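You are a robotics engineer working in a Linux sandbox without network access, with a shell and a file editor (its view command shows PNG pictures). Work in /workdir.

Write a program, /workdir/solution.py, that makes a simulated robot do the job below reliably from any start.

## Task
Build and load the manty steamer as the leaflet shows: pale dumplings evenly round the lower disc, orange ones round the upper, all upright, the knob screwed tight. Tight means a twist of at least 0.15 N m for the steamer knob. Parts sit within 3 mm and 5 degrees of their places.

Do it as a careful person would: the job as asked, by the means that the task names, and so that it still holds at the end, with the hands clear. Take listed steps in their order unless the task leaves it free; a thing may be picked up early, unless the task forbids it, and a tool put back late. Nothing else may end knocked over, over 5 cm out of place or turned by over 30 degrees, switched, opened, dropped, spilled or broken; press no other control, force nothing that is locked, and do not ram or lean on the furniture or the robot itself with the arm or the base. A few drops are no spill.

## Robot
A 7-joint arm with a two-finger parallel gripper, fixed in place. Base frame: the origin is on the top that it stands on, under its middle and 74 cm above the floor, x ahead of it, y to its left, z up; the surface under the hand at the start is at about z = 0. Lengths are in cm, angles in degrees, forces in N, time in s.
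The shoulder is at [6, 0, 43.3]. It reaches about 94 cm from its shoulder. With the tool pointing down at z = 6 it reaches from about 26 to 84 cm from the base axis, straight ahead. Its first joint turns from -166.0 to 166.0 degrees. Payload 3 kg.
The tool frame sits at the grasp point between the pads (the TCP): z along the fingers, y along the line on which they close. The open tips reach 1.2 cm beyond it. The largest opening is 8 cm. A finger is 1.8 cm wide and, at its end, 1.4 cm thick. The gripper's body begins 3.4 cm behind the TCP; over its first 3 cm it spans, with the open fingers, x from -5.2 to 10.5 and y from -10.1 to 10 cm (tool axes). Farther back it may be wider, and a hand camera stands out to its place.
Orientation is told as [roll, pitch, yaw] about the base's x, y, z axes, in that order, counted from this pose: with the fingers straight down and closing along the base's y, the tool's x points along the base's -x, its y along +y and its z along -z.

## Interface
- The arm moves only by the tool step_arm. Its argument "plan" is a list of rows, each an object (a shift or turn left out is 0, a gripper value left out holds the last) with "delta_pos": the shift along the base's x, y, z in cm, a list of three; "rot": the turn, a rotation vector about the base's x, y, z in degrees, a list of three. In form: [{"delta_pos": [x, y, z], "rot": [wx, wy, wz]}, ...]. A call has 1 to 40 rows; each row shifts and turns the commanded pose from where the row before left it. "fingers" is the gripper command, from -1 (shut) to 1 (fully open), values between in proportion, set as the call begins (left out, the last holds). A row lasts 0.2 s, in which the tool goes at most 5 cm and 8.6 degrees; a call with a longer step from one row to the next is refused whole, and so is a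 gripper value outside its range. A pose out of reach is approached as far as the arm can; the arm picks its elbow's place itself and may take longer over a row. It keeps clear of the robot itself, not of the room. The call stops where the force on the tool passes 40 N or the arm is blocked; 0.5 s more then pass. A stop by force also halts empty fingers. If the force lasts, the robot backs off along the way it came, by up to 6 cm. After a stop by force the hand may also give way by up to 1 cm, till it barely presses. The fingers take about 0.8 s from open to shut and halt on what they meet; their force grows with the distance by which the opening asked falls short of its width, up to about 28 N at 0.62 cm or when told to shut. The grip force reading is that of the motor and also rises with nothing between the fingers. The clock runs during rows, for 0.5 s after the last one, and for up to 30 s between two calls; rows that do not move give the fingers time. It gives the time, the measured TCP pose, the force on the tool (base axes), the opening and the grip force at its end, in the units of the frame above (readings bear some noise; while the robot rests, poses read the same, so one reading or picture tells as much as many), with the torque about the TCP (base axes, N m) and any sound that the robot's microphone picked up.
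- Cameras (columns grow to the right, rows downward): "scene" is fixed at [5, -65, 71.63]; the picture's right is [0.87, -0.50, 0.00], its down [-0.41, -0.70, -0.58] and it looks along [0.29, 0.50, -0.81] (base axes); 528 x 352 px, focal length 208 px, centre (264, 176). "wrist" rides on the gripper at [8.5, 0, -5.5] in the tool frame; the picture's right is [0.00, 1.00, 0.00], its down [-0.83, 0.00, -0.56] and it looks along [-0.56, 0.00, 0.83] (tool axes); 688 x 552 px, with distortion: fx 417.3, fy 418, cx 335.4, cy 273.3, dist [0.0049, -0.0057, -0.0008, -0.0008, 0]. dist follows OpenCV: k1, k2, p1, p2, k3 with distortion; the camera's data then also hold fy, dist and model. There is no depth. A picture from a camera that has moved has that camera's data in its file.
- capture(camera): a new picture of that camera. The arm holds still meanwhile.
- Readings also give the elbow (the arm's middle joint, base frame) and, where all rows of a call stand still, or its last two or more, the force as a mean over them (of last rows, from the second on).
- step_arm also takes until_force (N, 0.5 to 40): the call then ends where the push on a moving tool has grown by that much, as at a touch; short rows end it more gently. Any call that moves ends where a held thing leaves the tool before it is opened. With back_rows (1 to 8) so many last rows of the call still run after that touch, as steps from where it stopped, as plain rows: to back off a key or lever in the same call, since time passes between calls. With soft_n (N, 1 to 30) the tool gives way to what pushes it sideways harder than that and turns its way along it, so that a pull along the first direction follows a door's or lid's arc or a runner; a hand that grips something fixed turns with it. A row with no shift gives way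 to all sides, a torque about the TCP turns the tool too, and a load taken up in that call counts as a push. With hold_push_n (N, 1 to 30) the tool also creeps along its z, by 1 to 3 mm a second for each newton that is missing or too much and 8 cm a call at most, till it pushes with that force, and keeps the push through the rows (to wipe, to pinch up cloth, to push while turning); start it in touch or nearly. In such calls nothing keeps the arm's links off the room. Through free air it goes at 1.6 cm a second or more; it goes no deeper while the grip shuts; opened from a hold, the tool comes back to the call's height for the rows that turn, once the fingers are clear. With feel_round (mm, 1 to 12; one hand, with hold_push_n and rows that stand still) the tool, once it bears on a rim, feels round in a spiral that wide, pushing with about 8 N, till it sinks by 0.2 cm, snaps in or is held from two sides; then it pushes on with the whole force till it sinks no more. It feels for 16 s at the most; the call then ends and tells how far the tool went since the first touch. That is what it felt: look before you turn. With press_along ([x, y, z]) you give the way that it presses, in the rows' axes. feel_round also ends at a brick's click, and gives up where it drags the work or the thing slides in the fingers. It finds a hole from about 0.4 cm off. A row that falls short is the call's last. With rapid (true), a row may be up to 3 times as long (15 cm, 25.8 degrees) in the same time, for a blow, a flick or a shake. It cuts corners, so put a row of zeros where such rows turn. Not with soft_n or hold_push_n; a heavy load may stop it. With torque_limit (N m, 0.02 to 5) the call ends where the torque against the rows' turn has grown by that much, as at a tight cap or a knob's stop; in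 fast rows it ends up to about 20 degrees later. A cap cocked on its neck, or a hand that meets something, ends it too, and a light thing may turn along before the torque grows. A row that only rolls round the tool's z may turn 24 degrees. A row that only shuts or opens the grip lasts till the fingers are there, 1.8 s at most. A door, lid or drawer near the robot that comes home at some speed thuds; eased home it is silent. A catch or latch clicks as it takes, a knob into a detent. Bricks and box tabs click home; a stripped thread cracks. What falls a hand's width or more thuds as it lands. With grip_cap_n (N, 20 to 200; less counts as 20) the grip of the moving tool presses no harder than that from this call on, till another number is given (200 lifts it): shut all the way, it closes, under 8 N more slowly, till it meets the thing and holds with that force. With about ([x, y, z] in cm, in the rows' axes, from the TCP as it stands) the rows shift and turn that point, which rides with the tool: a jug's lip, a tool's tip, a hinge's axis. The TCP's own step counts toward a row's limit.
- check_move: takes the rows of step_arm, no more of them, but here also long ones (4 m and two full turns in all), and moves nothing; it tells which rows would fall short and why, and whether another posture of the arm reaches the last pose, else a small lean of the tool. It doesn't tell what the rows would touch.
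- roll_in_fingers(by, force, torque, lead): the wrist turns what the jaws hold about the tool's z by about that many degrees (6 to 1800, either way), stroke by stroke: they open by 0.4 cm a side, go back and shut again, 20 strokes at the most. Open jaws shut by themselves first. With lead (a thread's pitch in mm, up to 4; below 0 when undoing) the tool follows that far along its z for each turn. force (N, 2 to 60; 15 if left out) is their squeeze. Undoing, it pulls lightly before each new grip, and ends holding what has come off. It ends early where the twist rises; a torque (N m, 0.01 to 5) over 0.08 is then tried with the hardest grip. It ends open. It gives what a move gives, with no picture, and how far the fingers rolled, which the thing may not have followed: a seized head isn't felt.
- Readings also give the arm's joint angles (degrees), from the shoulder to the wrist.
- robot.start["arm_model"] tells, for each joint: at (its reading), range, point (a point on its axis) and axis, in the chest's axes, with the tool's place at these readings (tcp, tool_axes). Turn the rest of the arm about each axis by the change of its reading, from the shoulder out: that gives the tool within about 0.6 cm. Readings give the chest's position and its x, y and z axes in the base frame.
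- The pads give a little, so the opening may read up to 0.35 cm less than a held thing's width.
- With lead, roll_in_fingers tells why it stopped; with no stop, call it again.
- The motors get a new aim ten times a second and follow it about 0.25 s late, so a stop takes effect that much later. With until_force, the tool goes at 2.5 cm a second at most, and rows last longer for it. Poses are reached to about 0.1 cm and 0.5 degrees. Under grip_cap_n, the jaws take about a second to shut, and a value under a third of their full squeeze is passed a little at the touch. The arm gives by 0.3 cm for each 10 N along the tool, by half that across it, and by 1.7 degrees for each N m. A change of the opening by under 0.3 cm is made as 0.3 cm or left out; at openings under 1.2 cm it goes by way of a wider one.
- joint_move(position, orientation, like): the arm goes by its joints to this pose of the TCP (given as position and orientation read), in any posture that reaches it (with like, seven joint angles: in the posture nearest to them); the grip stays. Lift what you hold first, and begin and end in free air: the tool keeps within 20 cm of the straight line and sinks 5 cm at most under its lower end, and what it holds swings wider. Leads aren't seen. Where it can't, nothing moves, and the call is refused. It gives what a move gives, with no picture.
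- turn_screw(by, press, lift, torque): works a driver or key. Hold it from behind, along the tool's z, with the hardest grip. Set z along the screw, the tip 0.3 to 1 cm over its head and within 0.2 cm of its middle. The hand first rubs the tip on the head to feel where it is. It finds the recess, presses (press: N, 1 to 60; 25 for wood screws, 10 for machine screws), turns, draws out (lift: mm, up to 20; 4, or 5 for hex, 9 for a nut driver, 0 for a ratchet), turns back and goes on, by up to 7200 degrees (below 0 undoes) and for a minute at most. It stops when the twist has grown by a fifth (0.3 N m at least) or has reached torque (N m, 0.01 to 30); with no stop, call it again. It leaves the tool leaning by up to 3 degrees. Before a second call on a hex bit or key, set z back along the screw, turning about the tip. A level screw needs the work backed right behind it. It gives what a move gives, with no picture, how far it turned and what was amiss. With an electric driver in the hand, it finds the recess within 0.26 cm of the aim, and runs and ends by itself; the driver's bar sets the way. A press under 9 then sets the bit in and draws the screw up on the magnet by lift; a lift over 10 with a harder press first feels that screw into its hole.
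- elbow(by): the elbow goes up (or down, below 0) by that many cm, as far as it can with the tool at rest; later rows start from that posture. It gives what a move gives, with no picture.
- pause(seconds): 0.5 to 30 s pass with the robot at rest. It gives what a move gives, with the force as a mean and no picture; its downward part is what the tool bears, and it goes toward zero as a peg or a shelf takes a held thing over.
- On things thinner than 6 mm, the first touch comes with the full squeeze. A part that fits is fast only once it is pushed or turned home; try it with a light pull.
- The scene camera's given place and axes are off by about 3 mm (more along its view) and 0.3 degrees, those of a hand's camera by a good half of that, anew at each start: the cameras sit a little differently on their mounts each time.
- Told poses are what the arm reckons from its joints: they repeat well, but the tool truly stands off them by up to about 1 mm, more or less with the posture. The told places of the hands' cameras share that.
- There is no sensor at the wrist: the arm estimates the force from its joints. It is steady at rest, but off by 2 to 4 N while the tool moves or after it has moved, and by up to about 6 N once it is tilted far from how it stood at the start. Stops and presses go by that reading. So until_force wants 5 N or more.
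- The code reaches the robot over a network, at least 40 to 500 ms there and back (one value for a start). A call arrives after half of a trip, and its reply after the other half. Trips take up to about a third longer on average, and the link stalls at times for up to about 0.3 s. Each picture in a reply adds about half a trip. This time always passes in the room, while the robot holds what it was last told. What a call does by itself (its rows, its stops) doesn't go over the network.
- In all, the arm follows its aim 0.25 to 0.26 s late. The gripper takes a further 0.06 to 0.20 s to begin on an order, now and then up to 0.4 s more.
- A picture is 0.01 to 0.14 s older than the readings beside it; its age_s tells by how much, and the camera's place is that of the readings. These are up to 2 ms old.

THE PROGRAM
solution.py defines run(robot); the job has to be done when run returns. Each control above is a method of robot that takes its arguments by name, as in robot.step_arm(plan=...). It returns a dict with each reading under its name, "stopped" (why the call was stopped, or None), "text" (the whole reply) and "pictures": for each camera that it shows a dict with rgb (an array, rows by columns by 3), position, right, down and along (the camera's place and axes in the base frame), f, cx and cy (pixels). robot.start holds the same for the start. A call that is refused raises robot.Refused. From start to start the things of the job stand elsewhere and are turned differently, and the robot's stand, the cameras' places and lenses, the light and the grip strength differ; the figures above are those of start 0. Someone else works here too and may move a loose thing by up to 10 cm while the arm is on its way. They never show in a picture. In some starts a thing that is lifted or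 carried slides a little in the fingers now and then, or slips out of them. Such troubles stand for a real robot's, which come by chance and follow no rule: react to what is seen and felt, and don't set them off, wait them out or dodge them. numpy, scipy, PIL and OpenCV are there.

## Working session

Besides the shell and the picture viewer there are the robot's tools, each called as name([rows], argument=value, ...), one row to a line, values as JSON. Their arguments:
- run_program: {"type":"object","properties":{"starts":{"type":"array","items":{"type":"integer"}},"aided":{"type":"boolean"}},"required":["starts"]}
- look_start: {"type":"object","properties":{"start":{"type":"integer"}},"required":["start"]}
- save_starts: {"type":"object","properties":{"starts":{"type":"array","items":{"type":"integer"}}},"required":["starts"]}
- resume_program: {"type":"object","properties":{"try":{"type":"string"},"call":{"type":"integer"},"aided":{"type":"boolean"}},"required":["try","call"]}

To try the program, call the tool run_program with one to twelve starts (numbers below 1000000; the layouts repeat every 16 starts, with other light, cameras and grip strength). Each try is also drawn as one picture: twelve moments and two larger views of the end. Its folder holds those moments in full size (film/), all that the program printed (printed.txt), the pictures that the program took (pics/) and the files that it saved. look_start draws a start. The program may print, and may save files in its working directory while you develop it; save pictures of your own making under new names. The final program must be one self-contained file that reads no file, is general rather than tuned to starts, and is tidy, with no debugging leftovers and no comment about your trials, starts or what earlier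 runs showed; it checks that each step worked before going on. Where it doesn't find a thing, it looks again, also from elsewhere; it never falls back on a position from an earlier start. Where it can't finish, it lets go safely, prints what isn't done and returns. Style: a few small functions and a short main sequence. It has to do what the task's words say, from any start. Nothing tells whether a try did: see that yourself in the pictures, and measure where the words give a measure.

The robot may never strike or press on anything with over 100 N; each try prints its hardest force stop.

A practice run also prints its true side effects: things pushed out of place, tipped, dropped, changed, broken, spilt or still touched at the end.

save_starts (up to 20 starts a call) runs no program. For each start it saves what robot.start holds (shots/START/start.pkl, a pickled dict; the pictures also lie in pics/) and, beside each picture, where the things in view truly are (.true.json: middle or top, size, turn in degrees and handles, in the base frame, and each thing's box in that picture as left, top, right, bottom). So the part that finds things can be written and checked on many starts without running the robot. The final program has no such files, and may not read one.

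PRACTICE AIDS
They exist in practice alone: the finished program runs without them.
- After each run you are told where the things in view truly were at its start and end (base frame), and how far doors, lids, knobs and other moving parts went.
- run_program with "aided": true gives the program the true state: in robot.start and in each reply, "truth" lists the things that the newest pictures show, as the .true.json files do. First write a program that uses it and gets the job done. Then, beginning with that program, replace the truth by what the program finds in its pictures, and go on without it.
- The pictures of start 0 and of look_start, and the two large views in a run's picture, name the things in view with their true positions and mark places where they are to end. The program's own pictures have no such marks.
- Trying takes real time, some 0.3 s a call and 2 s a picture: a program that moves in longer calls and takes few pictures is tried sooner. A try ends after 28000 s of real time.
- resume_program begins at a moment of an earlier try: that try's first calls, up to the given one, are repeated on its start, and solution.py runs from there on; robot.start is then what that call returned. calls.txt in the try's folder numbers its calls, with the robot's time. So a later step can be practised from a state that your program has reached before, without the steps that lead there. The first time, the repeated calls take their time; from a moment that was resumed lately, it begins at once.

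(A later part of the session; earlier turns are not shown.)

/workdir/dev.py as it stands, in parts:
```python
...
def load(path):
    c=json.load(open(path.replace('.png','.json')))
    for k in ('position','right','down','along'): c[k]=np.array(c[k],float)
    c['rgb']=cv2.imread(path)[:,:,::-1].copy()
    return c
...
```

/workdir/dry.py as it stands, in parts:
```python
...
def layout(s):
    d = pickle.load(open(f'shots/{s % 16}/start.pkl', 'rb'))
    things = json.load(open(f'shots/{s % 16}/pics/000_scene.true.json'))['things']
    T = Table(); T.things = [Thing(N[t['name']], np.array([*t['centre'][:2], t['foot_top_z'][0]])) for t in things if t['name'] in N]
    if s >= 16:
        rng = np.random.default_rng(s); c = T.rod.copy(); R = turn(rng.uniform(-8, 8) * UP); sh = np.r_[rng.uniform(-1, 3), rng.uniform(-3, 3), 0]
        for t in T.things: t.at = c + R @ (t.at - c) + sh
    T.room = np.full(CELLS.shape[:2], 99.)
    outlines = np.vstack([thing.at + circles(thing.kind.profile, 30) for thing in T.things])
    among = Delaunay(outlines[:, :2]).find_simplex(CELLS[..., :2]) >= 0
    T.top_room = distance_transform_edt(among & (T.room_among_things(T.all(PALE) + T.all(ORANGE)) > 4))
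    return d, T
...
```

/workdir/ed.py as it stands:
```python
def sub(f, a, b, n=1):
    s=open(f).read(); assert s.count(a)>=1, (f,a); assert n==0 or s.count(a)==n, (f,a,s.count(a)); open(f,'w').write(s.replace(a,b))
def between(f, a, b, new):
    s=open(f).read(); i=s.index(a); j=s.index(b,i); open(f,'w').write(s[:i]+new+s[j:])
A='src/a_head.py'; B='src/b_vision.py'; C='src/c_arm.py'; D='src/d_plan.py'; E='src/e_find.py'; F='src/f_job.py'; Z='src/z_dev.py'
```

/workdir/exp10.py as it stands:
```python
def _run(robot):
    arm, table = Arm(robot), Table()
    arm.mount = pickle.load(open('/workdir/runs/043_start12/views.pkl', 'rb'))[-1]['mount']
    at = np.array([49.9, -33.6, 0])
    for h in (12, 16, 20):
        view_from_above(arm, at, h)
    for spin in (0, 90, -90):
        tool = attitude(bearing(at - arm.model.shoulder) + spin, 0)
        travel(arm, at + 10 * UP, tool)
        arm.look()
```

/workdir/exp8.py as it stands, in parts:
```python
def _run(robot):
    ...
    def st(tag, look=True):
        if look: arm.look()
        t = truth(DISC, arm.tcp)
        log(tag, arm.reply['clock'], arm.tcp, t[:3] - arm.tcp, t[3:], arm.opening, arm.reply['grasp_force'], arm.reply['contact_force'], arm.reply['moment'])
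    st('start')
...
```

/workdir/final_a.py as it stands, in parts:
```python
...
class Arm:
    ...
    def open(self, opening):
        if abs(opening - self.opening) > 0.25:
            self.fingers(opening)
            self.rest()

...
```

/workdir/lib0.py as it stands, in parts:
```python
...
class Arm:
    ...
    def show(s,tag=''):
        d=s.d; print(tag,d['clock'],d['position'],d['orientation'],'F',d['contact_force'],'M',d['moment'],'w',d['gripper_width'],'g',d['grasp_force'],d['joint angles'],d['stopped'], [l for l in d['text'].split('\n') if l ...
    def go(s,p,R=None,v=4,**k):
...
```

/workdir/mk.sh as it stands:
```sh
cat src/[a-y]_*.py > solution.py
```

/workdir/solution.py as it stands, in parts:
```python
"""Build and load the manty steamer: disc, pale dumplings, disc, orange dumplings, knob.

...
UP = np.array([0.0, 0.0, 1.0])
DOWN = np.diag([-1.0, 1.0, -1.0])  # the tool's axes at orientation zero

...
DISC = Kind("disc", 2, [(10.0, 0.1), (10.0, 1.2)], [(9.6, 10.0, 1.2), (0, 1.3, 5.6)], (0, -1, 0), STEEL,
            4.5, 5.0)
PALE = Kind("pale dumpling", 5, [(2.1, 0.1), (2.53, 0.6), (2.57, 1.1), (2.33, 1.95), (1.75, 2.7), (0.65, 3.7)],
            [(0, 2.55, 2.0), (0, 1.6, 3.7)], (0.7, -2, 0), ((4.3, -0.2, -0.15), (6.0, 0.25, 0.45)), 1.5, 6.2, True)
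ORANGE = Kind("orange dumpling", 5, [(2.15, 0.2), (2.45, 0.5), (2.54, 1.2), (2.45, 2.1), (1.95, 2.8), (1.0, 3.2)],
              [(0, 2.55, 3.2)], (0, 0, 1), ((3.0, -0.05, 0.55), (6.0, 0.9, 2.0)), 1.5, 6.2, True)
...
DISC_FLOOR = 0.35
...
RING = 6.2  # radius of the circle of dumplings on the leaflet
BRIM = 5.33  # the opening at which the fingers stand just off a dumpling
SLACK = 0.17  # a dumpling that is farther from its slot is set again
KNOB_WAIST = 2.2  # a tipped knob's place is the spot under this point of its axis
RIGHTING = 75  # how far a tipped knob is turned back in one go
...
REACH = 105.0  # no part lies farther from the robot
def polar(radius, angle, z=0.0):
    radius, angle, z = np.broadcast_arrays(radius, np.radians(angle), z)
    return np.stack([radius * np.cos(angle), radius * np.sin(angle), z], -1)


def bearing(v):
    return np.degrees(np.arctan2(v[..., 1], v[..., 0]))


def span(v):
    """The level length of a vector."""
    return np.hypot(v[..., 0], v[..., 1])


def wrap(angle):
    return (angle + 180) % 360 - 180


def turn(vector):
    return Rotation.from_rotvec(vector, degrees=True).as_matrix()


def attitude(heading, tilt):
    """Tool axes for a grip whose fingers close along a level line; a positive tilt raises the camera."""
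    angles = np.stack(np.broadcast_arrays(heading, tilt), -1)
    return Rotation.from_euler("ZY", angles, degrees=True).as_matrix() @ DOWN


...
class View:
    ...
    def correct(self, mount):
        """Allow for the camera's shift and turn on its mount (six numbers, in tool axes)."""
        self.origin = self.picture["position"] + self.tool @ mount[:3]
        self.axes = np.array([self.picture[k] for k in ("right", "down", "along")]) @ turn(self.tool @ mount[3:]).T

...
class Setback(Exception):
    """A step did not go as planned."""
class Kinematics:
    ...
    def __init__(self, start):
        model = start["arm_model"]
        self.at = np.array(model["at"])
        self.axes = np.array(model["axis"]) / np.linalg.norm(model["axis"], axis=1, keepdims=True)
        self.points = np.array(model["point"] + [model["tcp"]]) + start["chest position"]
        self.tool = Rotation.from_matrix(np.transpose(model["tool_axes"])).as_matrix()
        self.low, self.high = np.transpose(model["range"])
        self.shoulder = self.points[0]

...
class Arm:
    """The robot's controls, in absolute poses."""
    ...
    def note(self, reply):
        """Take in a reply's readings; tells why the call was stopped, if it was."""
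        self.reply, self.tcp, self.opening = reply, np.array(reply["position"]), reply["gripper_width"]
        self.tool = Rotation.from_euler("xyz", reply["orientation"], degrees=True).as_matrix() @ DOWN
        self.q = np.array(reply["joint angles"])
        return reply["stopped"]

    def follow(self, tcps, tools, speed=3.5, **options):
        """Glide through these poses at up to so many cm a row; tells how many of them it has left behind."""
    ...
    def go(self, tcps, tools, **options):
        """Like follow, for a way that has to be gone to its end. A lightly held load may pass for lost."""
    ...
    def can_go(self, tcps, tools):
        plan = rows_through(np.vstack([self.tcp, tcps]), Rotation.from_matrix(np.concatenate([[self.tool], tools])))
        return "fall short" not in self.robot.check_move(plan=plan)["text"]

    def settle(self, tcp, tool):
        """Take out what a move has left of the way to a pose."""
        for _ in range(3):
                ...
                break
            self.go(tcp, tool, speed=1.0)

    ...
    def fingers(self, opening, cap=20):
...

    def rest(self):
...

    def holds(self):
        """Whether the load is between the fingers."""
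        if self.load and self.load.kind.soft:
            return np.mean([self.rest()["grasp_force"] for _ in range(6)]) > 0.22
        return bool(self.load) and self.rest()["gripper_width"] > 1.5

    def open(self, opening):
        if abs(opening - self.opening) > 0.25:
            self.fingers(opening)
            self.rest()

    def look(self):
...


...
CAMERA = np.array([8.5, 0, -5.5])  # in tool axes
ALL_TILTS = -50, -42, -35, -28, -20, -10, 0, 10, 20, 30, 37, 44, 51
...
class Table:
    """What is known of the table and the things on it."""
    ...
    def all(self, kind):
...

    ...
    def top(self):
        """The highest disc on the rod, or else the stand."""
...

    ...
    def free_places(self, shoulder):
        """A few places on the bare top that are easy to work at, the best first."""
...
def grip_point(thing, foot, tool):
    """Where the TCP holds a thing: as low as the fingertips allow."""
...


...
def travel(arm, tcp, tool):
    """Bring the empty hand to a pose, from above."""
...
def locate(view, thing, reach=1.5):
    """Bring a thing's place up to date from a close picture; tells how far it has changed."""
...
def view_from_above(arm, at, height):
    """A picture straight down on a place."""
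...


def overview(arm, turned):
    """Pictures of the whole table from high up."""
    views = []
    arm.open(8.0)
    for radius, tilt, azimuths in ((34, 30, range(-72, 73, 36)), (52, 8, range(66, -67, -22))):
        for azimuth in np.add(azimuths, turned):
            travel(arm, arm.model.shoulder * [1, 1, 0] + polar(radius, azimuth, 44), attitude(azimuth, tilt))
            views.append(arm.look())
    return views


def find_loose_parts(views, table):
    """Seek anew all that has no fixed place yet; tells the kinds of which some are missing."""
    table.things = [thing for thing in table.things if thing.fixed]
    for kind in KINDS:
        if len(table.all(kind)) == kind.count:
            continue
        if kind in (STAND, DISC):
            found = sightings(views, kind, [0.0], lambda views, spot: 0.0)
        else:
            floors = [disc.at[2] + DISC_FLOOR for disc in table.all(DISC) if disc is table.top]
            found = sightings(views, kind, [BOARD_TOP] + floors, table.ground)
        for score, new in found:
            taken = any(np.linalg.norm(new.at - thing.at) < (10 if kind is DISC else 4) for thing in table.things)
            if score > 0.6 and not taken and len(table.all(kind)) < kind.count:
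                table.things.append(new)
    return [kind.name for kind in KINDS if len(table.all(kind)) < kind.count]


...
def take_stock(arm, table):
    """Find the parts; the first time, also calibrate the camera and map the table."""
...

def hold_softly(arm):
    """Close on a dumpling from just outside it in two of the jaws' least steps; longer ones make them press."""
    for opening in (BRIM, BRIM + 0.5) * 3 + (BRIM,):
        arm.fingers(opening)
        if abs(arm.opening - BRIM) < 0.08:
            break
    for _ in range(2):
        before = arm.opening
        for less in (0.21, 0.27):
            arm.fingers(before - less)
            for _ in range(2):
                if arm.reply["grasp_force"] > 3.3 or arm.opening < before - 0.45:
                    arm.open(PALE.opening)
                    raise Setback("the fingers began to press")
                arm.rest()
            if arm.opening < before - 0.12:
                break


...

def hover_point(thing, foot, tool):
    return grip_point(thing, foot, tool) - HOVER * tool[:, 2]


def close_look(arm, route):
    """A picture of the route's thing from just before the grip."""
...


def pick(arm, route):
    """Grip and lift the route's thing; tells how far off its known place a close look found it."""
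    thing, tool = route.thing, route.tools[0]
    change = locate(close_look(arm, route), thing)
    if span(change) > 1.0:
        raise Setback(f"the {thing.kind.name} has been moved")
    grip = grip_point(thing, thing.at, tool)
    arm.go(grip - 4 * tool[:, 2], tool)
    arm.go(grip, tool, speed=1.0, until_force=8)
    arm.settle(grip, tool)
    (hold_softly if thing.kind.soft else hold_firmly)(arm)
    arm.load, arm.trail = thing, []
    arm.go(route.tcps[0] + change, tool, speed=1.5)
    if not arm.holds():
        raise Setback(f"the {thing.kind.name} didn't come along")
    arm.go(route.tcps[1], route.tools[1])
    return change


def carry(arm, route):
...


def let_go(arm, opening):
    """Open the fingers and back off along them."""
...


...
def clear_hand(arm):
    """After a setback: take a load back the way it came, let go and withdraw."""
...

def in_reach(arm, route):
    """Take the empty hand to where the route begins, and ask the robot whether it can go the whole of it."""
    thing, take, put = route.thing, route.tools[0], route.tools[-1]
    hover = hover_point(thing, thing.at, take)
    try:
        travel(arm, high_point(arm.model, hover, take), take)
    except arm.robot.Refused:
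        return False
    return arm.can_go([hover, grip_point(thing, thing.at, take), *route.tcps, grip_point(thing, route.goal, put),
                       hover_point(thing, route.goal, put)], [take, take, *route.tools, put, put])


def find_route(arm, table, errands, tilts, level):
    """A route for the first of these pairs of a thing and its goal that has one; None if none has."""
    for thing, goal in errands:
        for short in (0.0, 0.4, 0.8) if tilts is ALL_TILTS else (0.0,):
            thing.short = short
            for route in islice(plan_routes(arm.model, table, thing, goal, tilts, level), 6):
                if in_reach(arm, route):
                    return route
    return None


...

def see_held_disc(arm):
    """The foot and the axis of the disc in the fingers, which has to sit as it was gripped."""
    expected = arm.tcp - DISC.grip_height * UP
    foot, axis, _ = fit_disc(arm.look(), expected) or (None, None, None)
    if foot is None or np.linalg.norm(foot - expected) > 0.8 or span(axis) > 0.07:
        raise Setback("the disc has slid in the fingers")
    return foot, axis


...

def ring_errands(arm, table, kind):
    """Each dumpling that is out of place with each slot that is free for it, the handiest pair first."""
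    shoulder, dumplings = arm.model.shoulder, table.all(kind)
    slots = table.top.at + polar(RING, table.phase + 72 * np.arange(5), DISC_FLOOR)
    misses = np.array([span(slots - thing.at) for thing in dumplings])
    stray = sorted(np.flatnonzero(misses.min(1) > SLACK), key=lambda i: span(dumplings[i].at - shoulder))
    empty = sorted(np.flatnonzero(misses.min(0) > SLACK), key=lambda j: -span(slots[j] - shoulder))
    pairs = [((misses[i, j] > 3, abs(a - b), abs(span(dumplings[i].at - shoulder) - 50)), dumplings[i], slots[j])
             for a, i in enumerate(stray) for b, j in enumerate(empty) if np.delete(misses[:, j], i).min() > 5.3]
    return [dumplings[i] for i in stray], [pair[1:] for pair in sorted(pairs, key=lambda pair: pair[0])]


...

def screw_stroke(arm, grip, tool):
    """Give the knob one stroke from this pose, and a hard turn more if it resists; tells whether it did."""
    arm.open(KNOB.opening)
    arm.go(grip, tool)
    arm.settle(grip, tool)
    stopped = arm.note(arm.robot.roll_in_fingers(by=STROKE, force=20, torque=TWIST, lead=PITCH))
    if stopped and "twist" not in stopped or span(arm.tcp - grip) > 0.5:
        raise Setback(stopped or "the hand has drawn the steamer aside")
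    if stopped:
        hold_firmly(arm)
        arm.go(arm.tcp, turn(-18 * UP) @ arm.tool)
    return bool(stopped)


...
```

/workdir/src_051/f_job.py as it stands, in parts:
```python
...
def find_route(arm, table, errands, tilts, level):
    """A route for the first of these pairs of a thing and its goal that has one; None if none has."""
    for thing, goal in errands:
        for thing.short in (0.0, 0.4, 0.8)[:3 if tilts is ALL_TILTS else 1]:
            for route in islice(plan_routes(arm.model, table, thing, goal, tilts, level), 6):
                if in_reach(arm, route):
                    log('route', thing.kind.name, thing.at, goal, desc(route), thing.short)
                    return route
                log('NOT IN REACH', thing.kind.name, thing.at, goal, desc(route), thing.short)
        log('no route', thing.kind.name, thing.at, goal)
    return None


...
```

run_program(starts=[657,883,7,5])

```text
start 657: the program ran to its end; ended at 1927 s after 1484 calls; force stops 0; side effects: none; picture: runs/063_start657/film.png
truly, at the start (base frame, cm): steamer stand middle [55.0, -16.1, 7.4], turned -41.0 degrees; steamer disc middle [39.9, 3.8, 2.8], turned -38.0 degrees; meat dumpling middle [17.4, -14.9, 3.1], turned -38.0 degrees; meat dumpling middle [24.1, -20.3, 3.1], turned 12.0 degrees; meat dumpling middle [31.2, -25.4, 3.1], turned 62.0 degrees; meat dumpling middle [25.2, -11.9, 3.1], turned 112.0 degrees; meat dumpling middle [32.0, -17.4, 3.1], turned 162.0 degrees; steamer disc middle [80.9, -32.0, 2.8], turned -44.0 degrees; pumpkin dumpling middle [57.4, -41.3, 2.8], turned -72.0 degrees; pumpkin dumpling middle [59.9, -49.6, 2.8], turned -22.0 degrees; pumpkin dumpling middle [62.9, -57.7, 2.8], turned 28.0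 degrees; pumpkin dumpling middle [65.5, -43.2, 2.8], turned 78.0 degrees; pumpkin dumpling middle [68.1, -51.5, 2.8], turned 128.0 degrees; steamer knob middle [48.7, -31.7, 1.9], turned -42.0 degrees; meat dumpling board middle [26.3, -17.5, 0.6], turned -38.0 degrees; pumpkin dumpling board middle [63.3, -48.5, 0.6], turned -72.0 degrees
truly, at the end (base frame, cm): steamer stand middle [55.0, -16.1, 7.4], turned -41.0 degrees; steamer disc middle [39.9, 3.8, 2.8], turned -38.0 degrees; meat dumpling middle [17.4, -14.9, 3.1], turned -38.0 degrees; meat dumpling middle [23.9, -20.5, 3.1], turned 15.0 degrees; meat dumpling middle [30.8, -25.4, 3.1], turned 57.0 degrees; meat dumpling middle [25.2, -12.2, 3.1], turned 110.0 degrees; meat dumpling middle [32.0, -17.4, 3.1], turned 159.0 degrees; steamer disc middle [80.9, -32.0, 2.8], turned -44.0 degrees; pumpkin dumpling middle [57.4, -41.5, 2.8], turned -78.0 degrees; pumpkin dumpling middle [59.7, -49.7, 2.8], turned -27.0 degrees; pumpkin dumpling middle [62.9, -57.7, 2.8], turned 28.0 degrees; pumpkin dumpling middle [65.5, -43.1, 2.8], turned 86.0 degrees; pumpkin dumpling middle [68.1, -51.5, 2.8], turned 128.0 degrees; steamer knob middle [48.7, -31.7, 1.9], turned -42.0 degrees; pumpkin dumpling board middle [63.3, -48.5, 0.6], turned -72.0 degrees; meat dumpling board middle [26.3, -17.5, 0.6], turned -38.0 degrees

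start 883: the program ran to its end; ended at 1815 s after 1606 calls; force stops 0; side effects: none; picture: runs/063_start883/film.png
truly, at the start (base frame, cm): steamer stand middle [53.9, 24.1, 7.4], turned -28.0 degrees; steamer disc middle [22.9, 33.1, 2.8], turned -2.0 degrees; meat dumpling middle [18.6, 9.1, 3.1], turned -9.0 degrees; meat dumpling middle [27.0, 7.6, 3.1], turned 41.0 degrees; meat dumpling middle [35.7, 6.6, 3.1], turned 91.0 degrees; meat dumpling middle [23.9, 15.5, 3.1], turned 141.0 degrees; meat dumpling middle [32.5, 14.1, 3.1], turned -169.0 degrees; steamer disc middle [81.9, 35.5, 2.8], turned 14.0 degrees; pumpkin dumpling middle [71.1, 9.3, 2.8], turned -16.0 degrees; pumpkin dumpling middle [79.3, 6.8, 2.8], turned 34.0 degrees; pumpkin dumpling middle [87.7, 4.7, 2.8], turned 84.0 degrees; pumpkin dumpling middle [77.1, 15.0, 2.8], turned 134.0 degrees; pumpkin dumpling middle [85.5, 12.5, 2.8], turned -176.0 degrees; steamer knob middle [58.1, 8.3, 1.9], turned -9.0 degrees; meat dumpling board middle [27.6, 11.2, 0.6], turned -9.0 degrees; pumpkin dumpling board middle [80.3, 10.3, 0.6], turned -16.0 degrees
truly, at the end (base frame, cm): steamer stand middle [53.9, 24.1, 7.4], turned -28.0 degrees; steamer disc middle [22.9, 33.1, 2.8], turned -2.0 degrees; meat dumpling middle [18.6, 9.1, 3.1], turned -9.0 degrees; meat dumpling middle [27.2, 6.7, 3.1], turned 35.0 degrees; meat dumpling middle [36.1, 6.9, 3.1], turned 91.0 degrees; meat dumpling middle [23.6, 14.7, 3.1], turned 127.0 degrees; meat dumpling middle [33.0, 13.5, 3.1], turned -167.0 degrees; steamer disc middle [81.9, 35.5, 2.8], turned 14.0 degrees; pumpkin dumpling middle [72.1, 7.9, 2.8], turned -17.0 degrees; pumpkin dumpling middle [79.4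, 7.1, 2.8], turned 30.0 degrees; pumpkin dumpling middle [77.3, 15.1, 2.8], turned 132.0 degrees; pumpkin dumpling middle [85.5, 12.5, 2.8], turned -176.0 degrees; steamer knob middle [58.1, 8.3, 1.9], turned -9.0 degrees; pumpkin dumpling board middle [80.3, 10.3, 0.6], turned -16.0 degrees

start 7: the program ran to its end; ended at 1830 s after 1698 calls; force stops 0; side effects: none; picture: runs/063_start7/film.png
truly, at the start (base frame, cm): steamer stand middle [41.2, -3.6, 7.4], turned -140.0 degrees; steamer disc middle [68.3, 2.5, 2.8], turned -134.0 degrees; meat dumpling middle [56.9, 27.6, 3.1], turned -148.0 degrees; meat dumpling middle [49.5, 23.2, 3.1], turned -98.0 degrees; meat dumpling middle [42.3, 18.4, 3.1], turned -48.0 degrees; meat dumpling middle [57.0, 19.3, 3.1], turned 2.0 degrees; meat dumpling middle [49.6, 14.8, 3.1], turned 52.0 degrees; steamer disc middle [34.2, -27.9, 2.8], turned -135.0 degrees; pumpkin dumpling middle [14.5, -14.8, 2.8], turned -133.0 degrees; pumpkin dumpling middle [8.6, -21.0, 2.8], turned -83.0 degrees; pumpkin dumpling middle [2.9, -27.6, 2.8], turned -33.0 degrees; pumpkin dumpling middle [16.9, -22.7, 2.8], turned 17.0 degrees; pumpkin dumpling middle [10.9, -29.1, 2.8], turned 67.0 degrees; steamer knob middle [27.5, 9.1, 1.9], turned -148.0 degrees; steamer leaflet middle [65.2, -32.2, 13.3], turned -134.0 degrees; meat dumpling board middle [51.4, 20.2, 0.6], turned -148.0 degrees
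truly, at the end (base frame, cm): steamer stand middle [41.2, -3.6, 7.4], turned -140.0 degrees; steamer disc middle [68.3, 2.5, 2.8], turned -134.0 degrees; meat dumpling middle [57.1, 27.5, 3.1], turned -150.0 degrees; meat dumpling middle [49.3, 23.0, 3.1], turned -94.0 degrees; meat dumpling middle [42.2, 18.2, 3.1], turned -47.0 degrees; meat dumpling middle [56.3, 19.6, 3.1], turned -21.0 degrees; meat dumpling middle [49.4, 15.1, 3.1], turned 52.0 degrees; steamer disc middle [34.2, -27.9, 2.8], turned -135.0 degrees; pumpkin dumpling middle [14.5, -14.8, 2.8], turned -133.0 degrees; pumpkin dumpling middle [8.6, -21.0, 2.8], turned -83.0 degrees; pumpkin dumpling middle [3.1, -27.8, 2.8], turned -37.0 degrees; pumpkin dumpling middle [17.0, -22.9, 2.8], turned 18.0 degrees; pumpkin dumpling middle [11.0, -29.0, 2.8], turned 75.0 degrees; steamer knob middle [27.5, 9.1, 1.9], turned -148.0 degrees; pumpkin dumpling board middle [11.2, -23.4, 0.6], turned -133.0 degrees

start 5: the program ran to its end; ended at 1694 s after 1503 calls; force stops 0; side effects: none; picture: runs/063_start5/film.png
truly, at the start (base frame, cm): steamer stand middle [55.7, -17.4, 7.4], turned -31.0 degrees; steamer disc middle [41.1, 9.3, 2.8], turned -55.0 degrees; meat dumpling middle [19.3, -6.8, 3.1], turned -45.0 degrees; meat dumpling middle [25.3, -13.0, 3.1], turned 5.0 degrees; meat dumpling middle [31.7, -18.9, 3.1], turned 55.0 degrees; meat dumpling middle [27.4, -4.8, 3.1], turned 105.0 degrees; meat dumpling middle [33.5, -10.9, 3.1], turned 155.0 degrees; steamer disc middle [80.7, -29.1, 2.8], turned -52.0 degrees; pumpkin dumpling middle [56.9, -44.3, 2.8], turned -56.0 degrees; pumpkin dumpling middle [61.6, -51.5, 2.8], turned -6.0 degrees; pumpkin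 dumpling middle [66.7, -58.5, 2.8], turned 44.0 degrees; pumpkin dumpling middle [65.2, -43.8, 2.8], turned 94.0 degrees; pumpkin dumpling middle [70.0, -51.1, 2.8], turned 144.0 degrees; steamer knob middle [41.8, -29.1, 1.9], turned -73.0 degrees; meat dumpling board middle [27.8, -10.4, 0.6], turned -45.0 degrees
truly, at the end (base frame, cm): steamer stand middle [55.7, -17.4, 7.4], turned -31.0 degrees; steamer disc middle [41.1, 9.3, 2.8], turned -55.0 degrees; meat dumpling middle [19.3, -6.8, 3.1], turned -45.0 degrees; meat dumpling middle [25.5, -13.1, 3.1], turned 3.0 degrees; meat dumpling middle [31.7, -19.0, 3.1], turned 55.0 degrees; meat dumpling middle [27.4, -4.8, 3.1], turned 101.0 degrees; meat dumpling middle [33.6, -11.0, 3.1], turned 154.0 degrees; steamer disc middle [80.7, -29.1, 2.8], turned -52.0 degrees; pumpkin dumpling middle [57.3, -44.2, 2.8], turned -56.0 degrees; pumpkin dumpling middle [61.8, -51.6, 2.8], turned -12.0 degrees; pumpkin dumpling middle [66.7, -58.5, 2.8], turned 44.0 degrees; pumpkin dumpling middle [65.0, -43.9, 2.8], turned 105.0 degrees; pumpkin dumpling middle [70.0, -51.1, 2.8], turned 144.0 degrees; steamer knob middle [41.8, -29.1, 1.9], turned -73.0 degrees; pumpkin dumpling board middle [64.5, -49.5, 0.6], turned -56.0 degrees
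```

```bash
cd /workdir && sh mk.sh; cat > t63.py <<'EOF'
import glob,re,numpy as np,collections,sys
for d in sorted(glob.glob(f'runs/{sys.argv[1]}_start*')):
    C=collections.defaultdict(list)
    for l in open(d+'/printed.txt'):
        m=re.search(r'TRY (\S+) (\S+) (\d) (\d+) (.*)',l)
        if m: C[m.group(1)].append((int(m.group(3)),[eval(x) for x in re.findall(r'\([^)]*\)',m.group(5))]))
    print(d)
    for k,v in sorted(C.items()):
        G=[s for e,s in v if not e]
        print('  ',k,f'{sum(e for e,_ in v)}/{len(v)}','start',np.mean([s[0][0] for e,s in v]).round(2),'final',np.percentile([s[-1][0] for s in G],[0,10,50,90,100]) if G else '', 'F',np.mean([s[-1][1] for s in G]).round(2) if G else '')
EOF
python3 t63.py 063
```

```text
runs/063_start5
   a 2/28 start 6.21 final [4.56 4.62 4.67 4.7  4.7 ] F 1.29
   b 1/28 start 6.2 final [4.56 4.59 4.62 4.64 4.64] F 1.55
   c 9/28 start 6.19 final [4.59  4.678 4.75  4.81  4.86 ] F 1.02
   d 7/28 start 5.47 final [4.62 4.64 4.67 4.7  4.72] F 1.38
   e 4/28 start 5.24 final [4.67 4.67 4.7  4.72 4.75] F 1.12
   f 2/28 start 5.8 final [4.62 4.64 4.7  4.72 4.75] F 1.35
   g 4/28 start 7.0 final [4.62  4.649 4.67  4.714 4.86 ] F 1.31
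   h 9/28 start 6.61 final [4.62 4.67 4.7  4.72 4.75] F 1.11
runs/063_start657
   a 6/28 start 6.19 final [4.7  4.7  4.74 4.74 4.77] F 1.32
   b 3/28 start 6.21 final [4.64 4.64 4.67 4.7  4.7 ] F 1.34
   c 6/28 start 6.2 final [4.74 4.74 4.77 4.8  4.8 ] F 0.88
   d 2/28 start 5.44 final [4.67 4.7  4.72 4.74 4.74] F 1.14
   e 2/28 start 5.28 final [4.67  4.685 4.74  4.74  4.77 ] F 1.13
   f 2/28 start 5.81 final [4.64 4.67 4.7  4.74 4.74] F 1.16
   g 4/28 start 7.0 final [4.67  4.679 4.74  4.74  4.77 ] F 1.15
   h 4/28 start 6.61 final [4.67 4.67 4.74 4.74 4.74] F 1.16
runs/063_start7
   a 1/32 start 6.2 final [4.62 4.66 4.7  4.74 4.77] F 1.19
   b 0/32 start 6.2 final [4.59 4.59 4.62 4.66 4.7 ] F 1.27
   c 5/32 start 6.21 final [4.59 4.74 4.77 4.77 4.81] F 0.82
   d 6/32 start 5.45 final [4.66 4.66 4.7  4.74 4.74] F 1.05
   e 4/32 start 5.24 final [4.66 4.66 4.7  4.74 4.74] F 1.11
   f 10/32 start 5.79 final [4.66  4.664 4.7   4.74  4.74 ] F 1.12
   g 1/32 start 7.0 final [4.62 4.66 4.7  4.7  4.74] F 1.06
   h 9/32 start 6.6 final [4.59 4.66 4.7  4.74 4.74] F 1.14
runs/063_start883
   a 10/28 start 6.2 final [4.5  4.52 4.64 4.7  4.7 ] F 1.56
   b 12/28 start 6.19 final [4.44 4.44 4.62 4.64 4.66] F 1.53
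   c 4/28 start 6.19 final [4.6   4.646 4.74  4.76  4.78 ] F 1.12
   d 11/28 start 5.45 final [4.52 4.52 4.62 4.68 4.7 ] F 1.42
   e 11/28 start 5.29 final [4.52  4.552 4.68  4.7   4.7  ] F 1.19
   f 19/28 start 5.79 final [4.52  4.552 4.6   4.632 4.68 ] F 1.3
   g 10/28 start 7.0 final [4.52  4.548 4.61  4.7   4.72 ] F 1.43
   h 15/28 start 6.6 final [4.52  4.528 4.58  4.668 4.68 ] F 1.44
```

```bash
cd /workdir && cp -r src src_052 && cat > e1.py <<'EOF'
from ed import *
sub(A, '''BRIM = 5.33  # the opening at which the fingers stand just off a dumpling
''', '''BRIMS = 5.27, 5.22, 5.18, 5.18, 5.18  # openings at which the fingers stand just off a dumpling, try by try
''')
between(C, '''    def holds(self):''', '''    def open(self''', '''    def squeeze(self):
        """The grip force, as a mean that evens out the reading's noise."""
        return np.mean([self.rest()["grasp_force"] for _ in range(6)])

    def holds(self):
        """Whether the load is between the fingers."""
        if self.load and self.load.kind.soft:
            return self.squeeze() > 0.22
        return bool(self.load) and self.rest()["gripper_width"] > 1.5

''')
between(F, 'def hold_softly(arm):', 'def hover_point', '''def hold_softly(arm, brim):
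    """Close on a dumpling in two of the jaws' least steps; tells whether the hold is neither hard nor slack."""
    for opening in (brim, brim + 0.5) * 3 + (brim,):
        arm.fingers(opening)
        if abs(arm.opening - brim) < 0.06:
            break
    for _ in range(2):
        before = arm.opening
        for less in (0.21, 0.27):
            arm.fingers(before - less)
            for _ in range(2):
                if arm.reply["grasp_force"] > 3.3 or arm.opening < before - 0.45:
                    return False
                arm.rest()
            if arm.opening < before - 0.12:
                break
    return 0.8 < arm.squeeze() < 2.8 and 4.5 < arm.opening < 4.8


def hold_firmly(arm):
    """Shut the fingers; tells whether they have met something."""
    arm.fingers(0, cap=200)
    return arm.rest()["gripper_width"] > 1.5


''')
between(F, 'def pick(arm, route):', '    arm.load, arm.trail = thing, []', '''def take_hold(arm, route):
    """Sight the route's thing from close by and grip it, till the hold feels right."""
    thing, tool = route.thing, route.tools[0]
    for brim in BRIMS:
        if span(locate(close_look(arm, route), thing)) > 1.0:
            raise Setback(f"the {thing.kind.name} has been moved")
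        grip = grip_point(thing, thing.at, tool)
        arm.go(grip - 4 * tool[:, 2], tool)
        arm.go(grip, tool, speed=1.0, until_force=8)
        arm.settle(grip, tool)
        if hold_softly(arm, brim) if thing.kind.soft else hold_firmly(arm):
            return
        let_go(arm, thing.kind.opening)
    raise Setback(f"the fingers get no good hold of the {thing.kind.name}")


def pick(arm, route):
    """Grip and lift the route's thing; tells how far off its known place it was found."""
    thing, tool, known = route.thing, route.tools[0], route.thing.at
    take_hold(arm, route)
    change = thing.at - known
''')
EOF
python3 e1.py && cat > src/z_dev.py <<'EOF'


# ---------------------------------------------------------------- DEV
import pickle, traceback
np.set_printoptions(precision=2, suppress=True, linewidth=200)
NAMES = {'stand': 'steamer stand', 'disc': 'steamer disc', 'pale dumpling': 'meat dumpling', 'orange dumpling': 'pumpkin dumpling', 'knob': 'steamer knob'}
DEV = dict(truth=[], calls=0, pics=0, views=[], jaw=[], tag='')
def log(*a): print(f"[{DEV['calls']}/{DEV['pics']}]", *[round(float(x), 3) if isinstance(x, (float, np.floating)) else x for x in a])
def desc(r): return f"t{np.degrees(np.arcsin(r.tools[0][2,0])):.0f}{'>%.0f' % np.degrees(np.arcsin(r.tools[-1][2,0])) if r.thing.nod else ''} h{wrap(bearing(r.tools[0][:,1])-90):.0f}>{wrap(bearing(r.tools[-1][:,1])-90):.0f} l{r.tcps[-1][2]:.0f}"
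def truth(kind, near):
    T = [t for t in DEV['truth'] if t['name'] == NAMES[kind.name]]
    if not T: return None
    t = min(T, key=lambda t: span(np.array(t['centre']) - near))
    return np.array([*t['centre'][:2], t['foot_top_z'][0], t['tilt'], t['yaw']])
SKIP = ('clock','position','orientation','contact_force','moment','gripper_width','grasp_force','joint angles','elbow','chest position','chest axes')
def extra(d): return [l for l in d['text'].split('\n') if l.split(':')[0] not in SKIP and not l.startswith(('joints allow', 'mean force', 'stopped', 'stops so far'))]
def show(arm, tag):
    d = arm.reply
    log('  ', tag, 'F', d['contact_force'], 'M', d['moment'], 'w', d['gripper_width'], 'g', d['grasp_force'], np.int32(d['joint angles']))
class Spy:
    def __init__(s, r): s.r = r; s.start = r.start; s.Refused = r.Refused
    def __getattr__(s, n):
        def f(**k):
            d = getattr(s.r, n)(**k); DEV['calls'] += 1
            if n == 'capture':
                DEV['pics'] += 1; DEV['truth'] = d.get('truth') or []
                for t in DEV['truth']:
                    if t['name'] in NAMES.values() and t['tilt'] > 8 and (key := (t['name'], round(t['tilt'] / 20))) not in DEV:
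                        DEV[key] = 1; log('TILTED', t['name'], t['centre'], t['tilt'])
            elif n == 'check_move':
                if 'every' not in d['text']: log('      >', d['text'][:150])
            else:
                DEV['jaw'].append((d['gripper_width'], d['grasp_force']))
                if (d.get('stopped') or extra(d)) and not ('left' in str(d.get('stopped')) and k.get('plan') == [{}]): log('      >', n, d.get('stopped'), extra(d), d['position'] if 'left' in str(d.get('stopped')) else '')
            return d
        return f
def after(name, fn, owner=None, before=None):
    old = getattr(owner, name) if owner else globals()[name]
    def new(*a, **k):
        if before: before(*a, **k)
        r = old(*a, **k); fn(r, *a, **k); return r
    setattr(owner, name, new) if owner else globals().__setitem__(name, new)
def _looked(v, s):
    DEV['views'].append(dict(n=DEV['pics'], call=DEV['calls'], tag=DEV['tag'], tcp=s.tcp, tool=s.tool, opening=s.opening, mount=s.mount, truth=DEV['truth'], pic={k: x for k, x in v.picture.items() if k != 'rgb'}))
    if s.load and s.load.kind.soft:
        t = truth(s.load.kind, s.tcp)
        if t is not None: log('     held [] 0 ', t - [*(s.tcp - grip_point(s.load, np.zeros(3), s.tool)), 0, 0])
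after('look', _looked, Arm)
after('squeeze', lambda r, s: log('     holds', r, s.opening), Arm)
after('hold_softly', lambda r, arm, brim: log('     jaw' if r else '     JAW BAD', brim, *DEV['jaw'][:9]), before=lambda *a: DEV['jaw'].clear())
def _located(r, view, thing, reach=1.5):
    t = truth(thing.kind, thing.at)
    log('  seen', thing.kind.name, thing.at, 'change', span(r), 'err', None if t is None else thing.at - t[:3], None if t is None else t[3:])
after('locate', _located)
after('in_reach', lambda r, arm, route: log('route' if r else 'NOT IN REACH', route.thing.kind.name, route.thing.at, route.goal, desc(route), route.thing.short))
after('find_route', lambda r, arm, table, errands, *a: r or log('no route', [(t.kind.name, t.at) for t, _ in errands[:1]]))
after('find_loose_parts', lambda r, views, table: log('found', r, [(t.kind.name[:4], *t.at.round(1).tolist()) + ((t.kind.lean, t.kind.toward) if t.kind.lean else ()) for t in table.things if not t.fixed]))
def _ring(r, arm, table, kind):
    slots = table.top.at + polar(RING, table.phase + 72 * np.arange(5), DISC_FLOOR); D = table.all(kind)
    log('RING', kind.name, np.array([span(slots - t.at).min() for t in D]), [span(truth(kind, t.at)[:3] - slots + table.top.at - truth(DISC, table.top.at)[:3]).min().round(2).item() for t in D if t.at[2] > 2 and truth(kind, t.at) is not None and truth(DISC, table.top.at) is not None])
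after('ring_errands', _ring)
after('see_held_disc', lambda r, arm: log('in hand', r[0] - arm.tcp + DISC.grip_height * UP, r[1]))
after('screw_stroke', lambda r, arm, grip, tool: r and log('     hard', arm.tcp - grip))
_init = Setback.__init__
Setback.__init__ = lambda s, m: (log('SETBACK', m), _init(s, m))[1]
_run = run
def run(robot):
    try: _run(Spy(robot))
    except Exception: log('EXC', traceback.format_exc()[-900:])
    pickle.dump(DEV['views'], open('views.pkl', 'wb'))
    print('\n' * 3000)
EOF
cat > exp18.py <<'EOF'

def _run(robot):
    arm, table = Arm(robot), Table()
    take_stock(arm, table)
    rng = np.random.default_rng(int(abs(arm.tcp[1]) * 1000))
    for thing in [t for pair in zip(table.all(PALE), table.all(ORANGE)) for t in pair]:
        if not 26 < span(thing.at) < 78: continue
        try:
            thing.nod = RIGHTING; kind = thing.kind
            thing.kind = replace(kind, lean=180)
            route = find_route(arm, table, [(thing, p) for p in table.free_places(arm.model.shoulder)], ALL_TILTS, 8.0)
            thing.kind = kind; thing.nod = 0
            if not route: continue
            pick(arm, route); carry(arm, route)
            sign = np.sign(route.tools[-1][2, 0] - route.tools[0][2, 0])
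            more = rng.uniform(0, 35)
            arm.follow([route.goal + rng.uniform(7, 12) * UP], [arm.tool @ turn([0, 0, rng.normal(0, 10)]) @ turn([0, sign * more, 0])])
            arm.look(); log('DROP', kind.name, arm.tcp, more, truth(kind, arm.tcp))
            arm.open(8.0); arm.load = None; arm.rest()
            view_from_above(arm, route.goal, 26)
            t = truth(kind, route.goal); thing.at = t[:3]; log('LANDED', kind.name, t)
            DEV['tag'] = f'{kind.name} {t.tolist()}'
            heading = bearing(thing.at - arm.model.shoulder)
            for spin, tilt in ((0, 34), (100, 0), (0, 0), (-100, 0)):
                tool = attitude(heading + spin, tilt)
                travel(arm, thing.at + 12 * UP - (tool @ CAMERA * [1, 1, 0] if tilt else 0), tool); arm.look()
            DEV['tag'] = ''
        except (Setback, robot.Refused) as e:
            log('FAILED', e); clear_hand(arm)
    DEV['tag'] = 'overview'
    overview(arm, 0)
EOF
cat src/[a-z]_*.py exp18.py > solution.py; python3 -c "import solution"
```

```text
(no output)
```

run_program(starts=[7,5,2,10], aided=true)

```text
start 7: the program ran to its end; ended at 845 s after 554 calls; force stops 1, the hardest at 40 N; side effects: none; picture: runs/064_start7/film.png
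truly, at the start (base frame, cm): steamer stand middle [41.2, -3.6, 7.4], turned -140.0 degrees; steamer disc middle [68.3, 2.5, 2.8], turned -134.0 degrees; meat dumpling middle [56.9, 27.6, 3.1], turned -148.0 degrees; meat dumpling middle [49.5, 23.2, 3.1], turned -98.0 degrees; meat dumpling middle [42.3, 18.4, 3.1], turned -48.0 degrees; meat dumpling middle [57.0, 19.3, 3.1], turned 2.0 degrees; meat dumpling middle [49.6, 14.8, 3.1], turned 52.0 degrees; steamer disc middle [34.2, -27.9, 2.8], turned -135.0 degrees; pumpkin dumpling middle [14.5, -14.8, 2.8], turned -133.0 degrees; pumpkin dumpling middle [8.6, -21.0, 2.8], turned -83.0 degrees; pumpkin dumpling middle [2.9, -27.6, 2.8], turned -33.0 degrees; pumpkin dumpling middle [16.9, -22.7, 2.8], turned 17.0 degrees; pumpkin dumpling middle [10.9, -29.1, 2.8], turned 67.0 degrees; steamer knob middle [27.5, 9.1, 1.9], turned -148.0 degrees; steamer leaflet middle [65.2, -32.2, 13.3], turned -134.0 degrees; meat dumpling board middle [51.4, 20.2, 0.6], turned -148.0 degrees
truly, at the end (base frame, cm): steamer disc middle [68.3, 2.5, 2.8], turned -134.0 degrees; meat dumpling middle [55.9, -13.5, 1.9], turned -56.0 degrees; steamer disc middle [34.2, -27.9, 2.8], turned -135.0 degrees; pumpkin dumpling middle [8.6, -21.0, 2.8], turned -83.0 degrees; pumpkin dumpling middle [2.9, -27.6, 2.8], turned -33.0 degrees; pumpkin dumpling middle [10.9, -29.1, 2.8], turned 67.0 degrees

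start 5: the program ran to its end; ended at 588 s after 380 calls; force stops 0; side effects: none; picture: runs/064_start5/film.png
truly, at the start (base frame, cm): steamer stand middle [55.7, -17.4, 7.4], turned -31.0 degrees; steamer disc middle [41.1, 9.3, 2.8], turned -55.0 degrees; meat dumpling middle [19.3, -6.8, 3.1], turned -45.0 degrees; meat dumpling middle [25.3, -13.0, 3.1], turned 5.0 degrees; meat dumpling middle [31.7, -18.9, 3.1], turned 55.0 degrees; meat dumpling middle [27.4, -4.8, 3.1], turned 105.0 degrees; meat dumpling middle [33.5, -10.9, 3.1], turned 155.0 degrees; steamer disc middle [80.7, -29.1, 2.8], turned -52.0 degrees; pumpkin dumpling middle [56.9, -44.3, 2.8], turned -56.0 degrees; pumpkin dumpling middle [61.6, -51.5, 2.8], turned -6.0 degrees; pumpkin dumpling middle [66.7, -58.5, 2.8], turned 44.0 degrees; pumpkin dumpling middle [65.2, -43.8, 2.8], turned 94.0 degrees; pumpkin dumpling middle [70.0, -51.1, 2.8], turned 144.0 degrees; steamer knob middle [41.8, -29.1, 1.9], turned -73.0 degrees; meat dumpling board middle [27.8, -10.4, 0.6], turned -45.0 degrees
truly, at the end (base frame, cm): steamer stand middle [55.8, -17.4, 7.4], turned -31.0 degrees; steamer disc middle [41.1, 9.3, 2.8], turned -55.0 degrees; meat dumpling middle [19.3, -6.8, 3.1], turned -45.0 degrees; meat dumpling middle [67.9, -19.3, 1.9], turned 141.0 degrees; meat dumpling middle [48.4, -10.0, 1.8], turned -143.0 degrees; meat dumpling middle [50.3, -33.4, 1.9], turned 13.0 degrees; meat dumpling middle [54.5, -5.1, 1.9], turned -6.0 degrees; steamer disc middle [80.7, -29.1, 2.8], turned -52.0 degrees; pumpkin dumpling middle [39.4, -7.1, 2.5], turned -2.0 degrees; pumpkin dumpling middle [61.6, -51.5, 2.8], turned -6.0 degrees; pumpkin dumpling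 middle [66.7, -58.5, 2.8], turned 44.0 degrees; pumpkin dumpling middle [65.2, -43.8, 2.8], turned 94.0 degrees; pumpkin dumpling middle [70.0, -51.1, 2.8], turned 144.0 degrees; steamer knob middle [41.8, -29.1, 1.9], turned -73.0 degrees

start 2: the program ran to its end; ended at 563 s after 382 calls; force stops 0; side effects: none; picture: runs/064_start2/film.png
truly, at the start (base frame, cm): steamer stand middle [52.9, 26.9, 7.4], turned 31.0 degrees; steamer disc middle [24.0, 28.4, 2.8], turned 19.0 degrees; meat dumpling middle [18.1, -0.1, 3.1], turned -2.0 degrees; meat dumpling middle [26.7, -0.6, 3.1], turned 48.0 degrees; meat dumpling middle [35.4, -0.7, 3.1], turned 98.0 degrees; meat dumpling middle [22.7, 6.8, 3.1], turned 148.0 degrees; meat dumpling middle [31.4, 6.4, 3.1], turned -162.0 degrees; steamer disc middle [77.0, 37.2, 2.8], turned 2.0 degrees; pumpkin dumpling middle [73.8, 3.0, 2.8], turned 21.0 degrees; pumpkin dumpling middle [81.9, 5.9, 2.8], turned 71.0 degrees; pumpkin dumpling middle [89.9, 9.2, 2.8], turned 121.0 degrees; pumpkin dumpling middle [75.3, 11.2, 2.8], turned 171.0 degrees; pumpkin dumpling middle [83.5, 14.2, 2.8], turned -139.0 degrees; steamer knob middle [48.5, 7.3, 1.9], turned -30.0 degrees; meat dumpling board middle [26.9, 3.0, 0.6], turned -2.0 degrees; pumpkin dumpling board middle [80.6, 9.2, 0.6], turned 21.0 degrees
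truly, at the end (base frame, cm): steamer stand middle [52.9, 26.9, 7.4], turned 31.0 degrees; steamer disc middle [24.0, 28.4, 2.8], turned 19.0 degrees; meat dumpling middle [18.1, -0.1, 3.1], turned -2.0 degrees; meat dumpling middle [71.4, 20.4, 1.9], turned 126.0 degrees; meat dumpling middle [38.8, 38.7, 1.9], turned -177.0 degrees; meat dumpling middle [22.7, 6.8, 3.1], turned 148.0 degrees; meat dumpling middle [60.4, 6.6, 1.8], turned 25.0 degrees; steamer disc middle [77.0, 37.2, 2.8], turned 2.0 degrees; pumpkin dumpling middle [77.6, 18.7, 1.6], turned -153.0 degrees; pumpkin dumpling middle [81.9, 5.9, 2.8], turned 71.0 degrees; pumpkin dumpling middle [89.9, 9.2, 2.8], turned 121.0 degrees; pumpkin dumpling middle [38.7, 15.8, 2.5], turned -110.0 degrees; pumpkin dumpling middle [83.5, 14.2, 2.8], turned -139.0 degrees; steamer knob middle [48.5, 7.3, 1.9], turned -30.0 degrees

start 10: the program ran to its end; ended at 846 s after 461 calls; force stops 0; side effects: none; picture: runs/064_start10/film.png
truly, at the start (base frame, cm): steamer stand middle [36.2, 11.6, 7.4], turned -117.0 degrees; steamer disc middle [41.5, 39.9, 2.8], turned -82.0 degrees; meat dumpling middle [14.2, 50.2, 3.1], turned -88.0 degrees; meat dumpling middle [14.3, 41.6, 3.1], turned -38.0 degrees; meat dumpling middle [15.0, 33.0, 3.1], turned 12.0 degrees; meat dumpling middle [21.4, 46.2, 3.1], turned 62.0 degrees; meat dumpling middle [21.7, 37.5, 3.1], turned 112.0 degrees; steamer disc middle [46.5, -13.7, 2.8], turned -86.0 degrees; pumpkin dumpling middle [21.0, -8.7, 2.8], turned -102.0 degrees; pumpkin dumpling middle [19.0, -17.1, 2.8], turned -52.0 degrees; pumpkin dumpling middle [17.5, -25.6, 2.8], turned -2.0 degrees; pumpkin dumpling middle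 [27.1, -14.4, 2.8], turned 48.0 degrees; pumpkin dumpling middle [25.2, -22.9, 2.8], turned 98.0 degrees; steamer knob middle [17.7, 9.5, 1.9], turned -119.0 degrees; steamer leaflet middle [69.2, 13.0, 13.3], turned -90.0 degrees
truly, at the end (base frame, cm): steamer stand middle [36.2, 11.6, 7.4], turned -117.0 degrees; steamer disc middle [41.5, 39.9, 2.8], turned -82.0 degrees; meat dumpling middle [29.6, 30.9, 1.9], turned 146.0 degrees; meat dumpling middle [14.3, 41.6, 3.1], turned -38.0 degrees; meat dumpling middle [15.0, 33.0, 3.1], turned 12.0 degrees; meat dumpling middle [19.3, 22.6, 1.9], turned -62.0 degrees; meat dumpling middle [48.4, 24.0, 1.9], turned 1.0 degrees; steamer disc middle [46.5, -13.7, 2.8], turned -86.0 degrees; pumpkin dumpling middle [21.0, -8.7, 2.8], turned -102.0 degrees; pumpkin dumpling middle [19.0, -17.1, 2.8], turned -52.0 degrees; pumpkin dumpling middle [51.4, 0.1, 2.5], turned 115.0 degrees; pumpkin dumpling middle [46.1, 5.0, 1.9], turned -128.0 degrees; pumpkin dumpling middle [31.5, 0.9, 2.5], turned 120.0 degrees; steamer knob middle [17.7, 9.5, 1.9], turned -119.0 degrees
```

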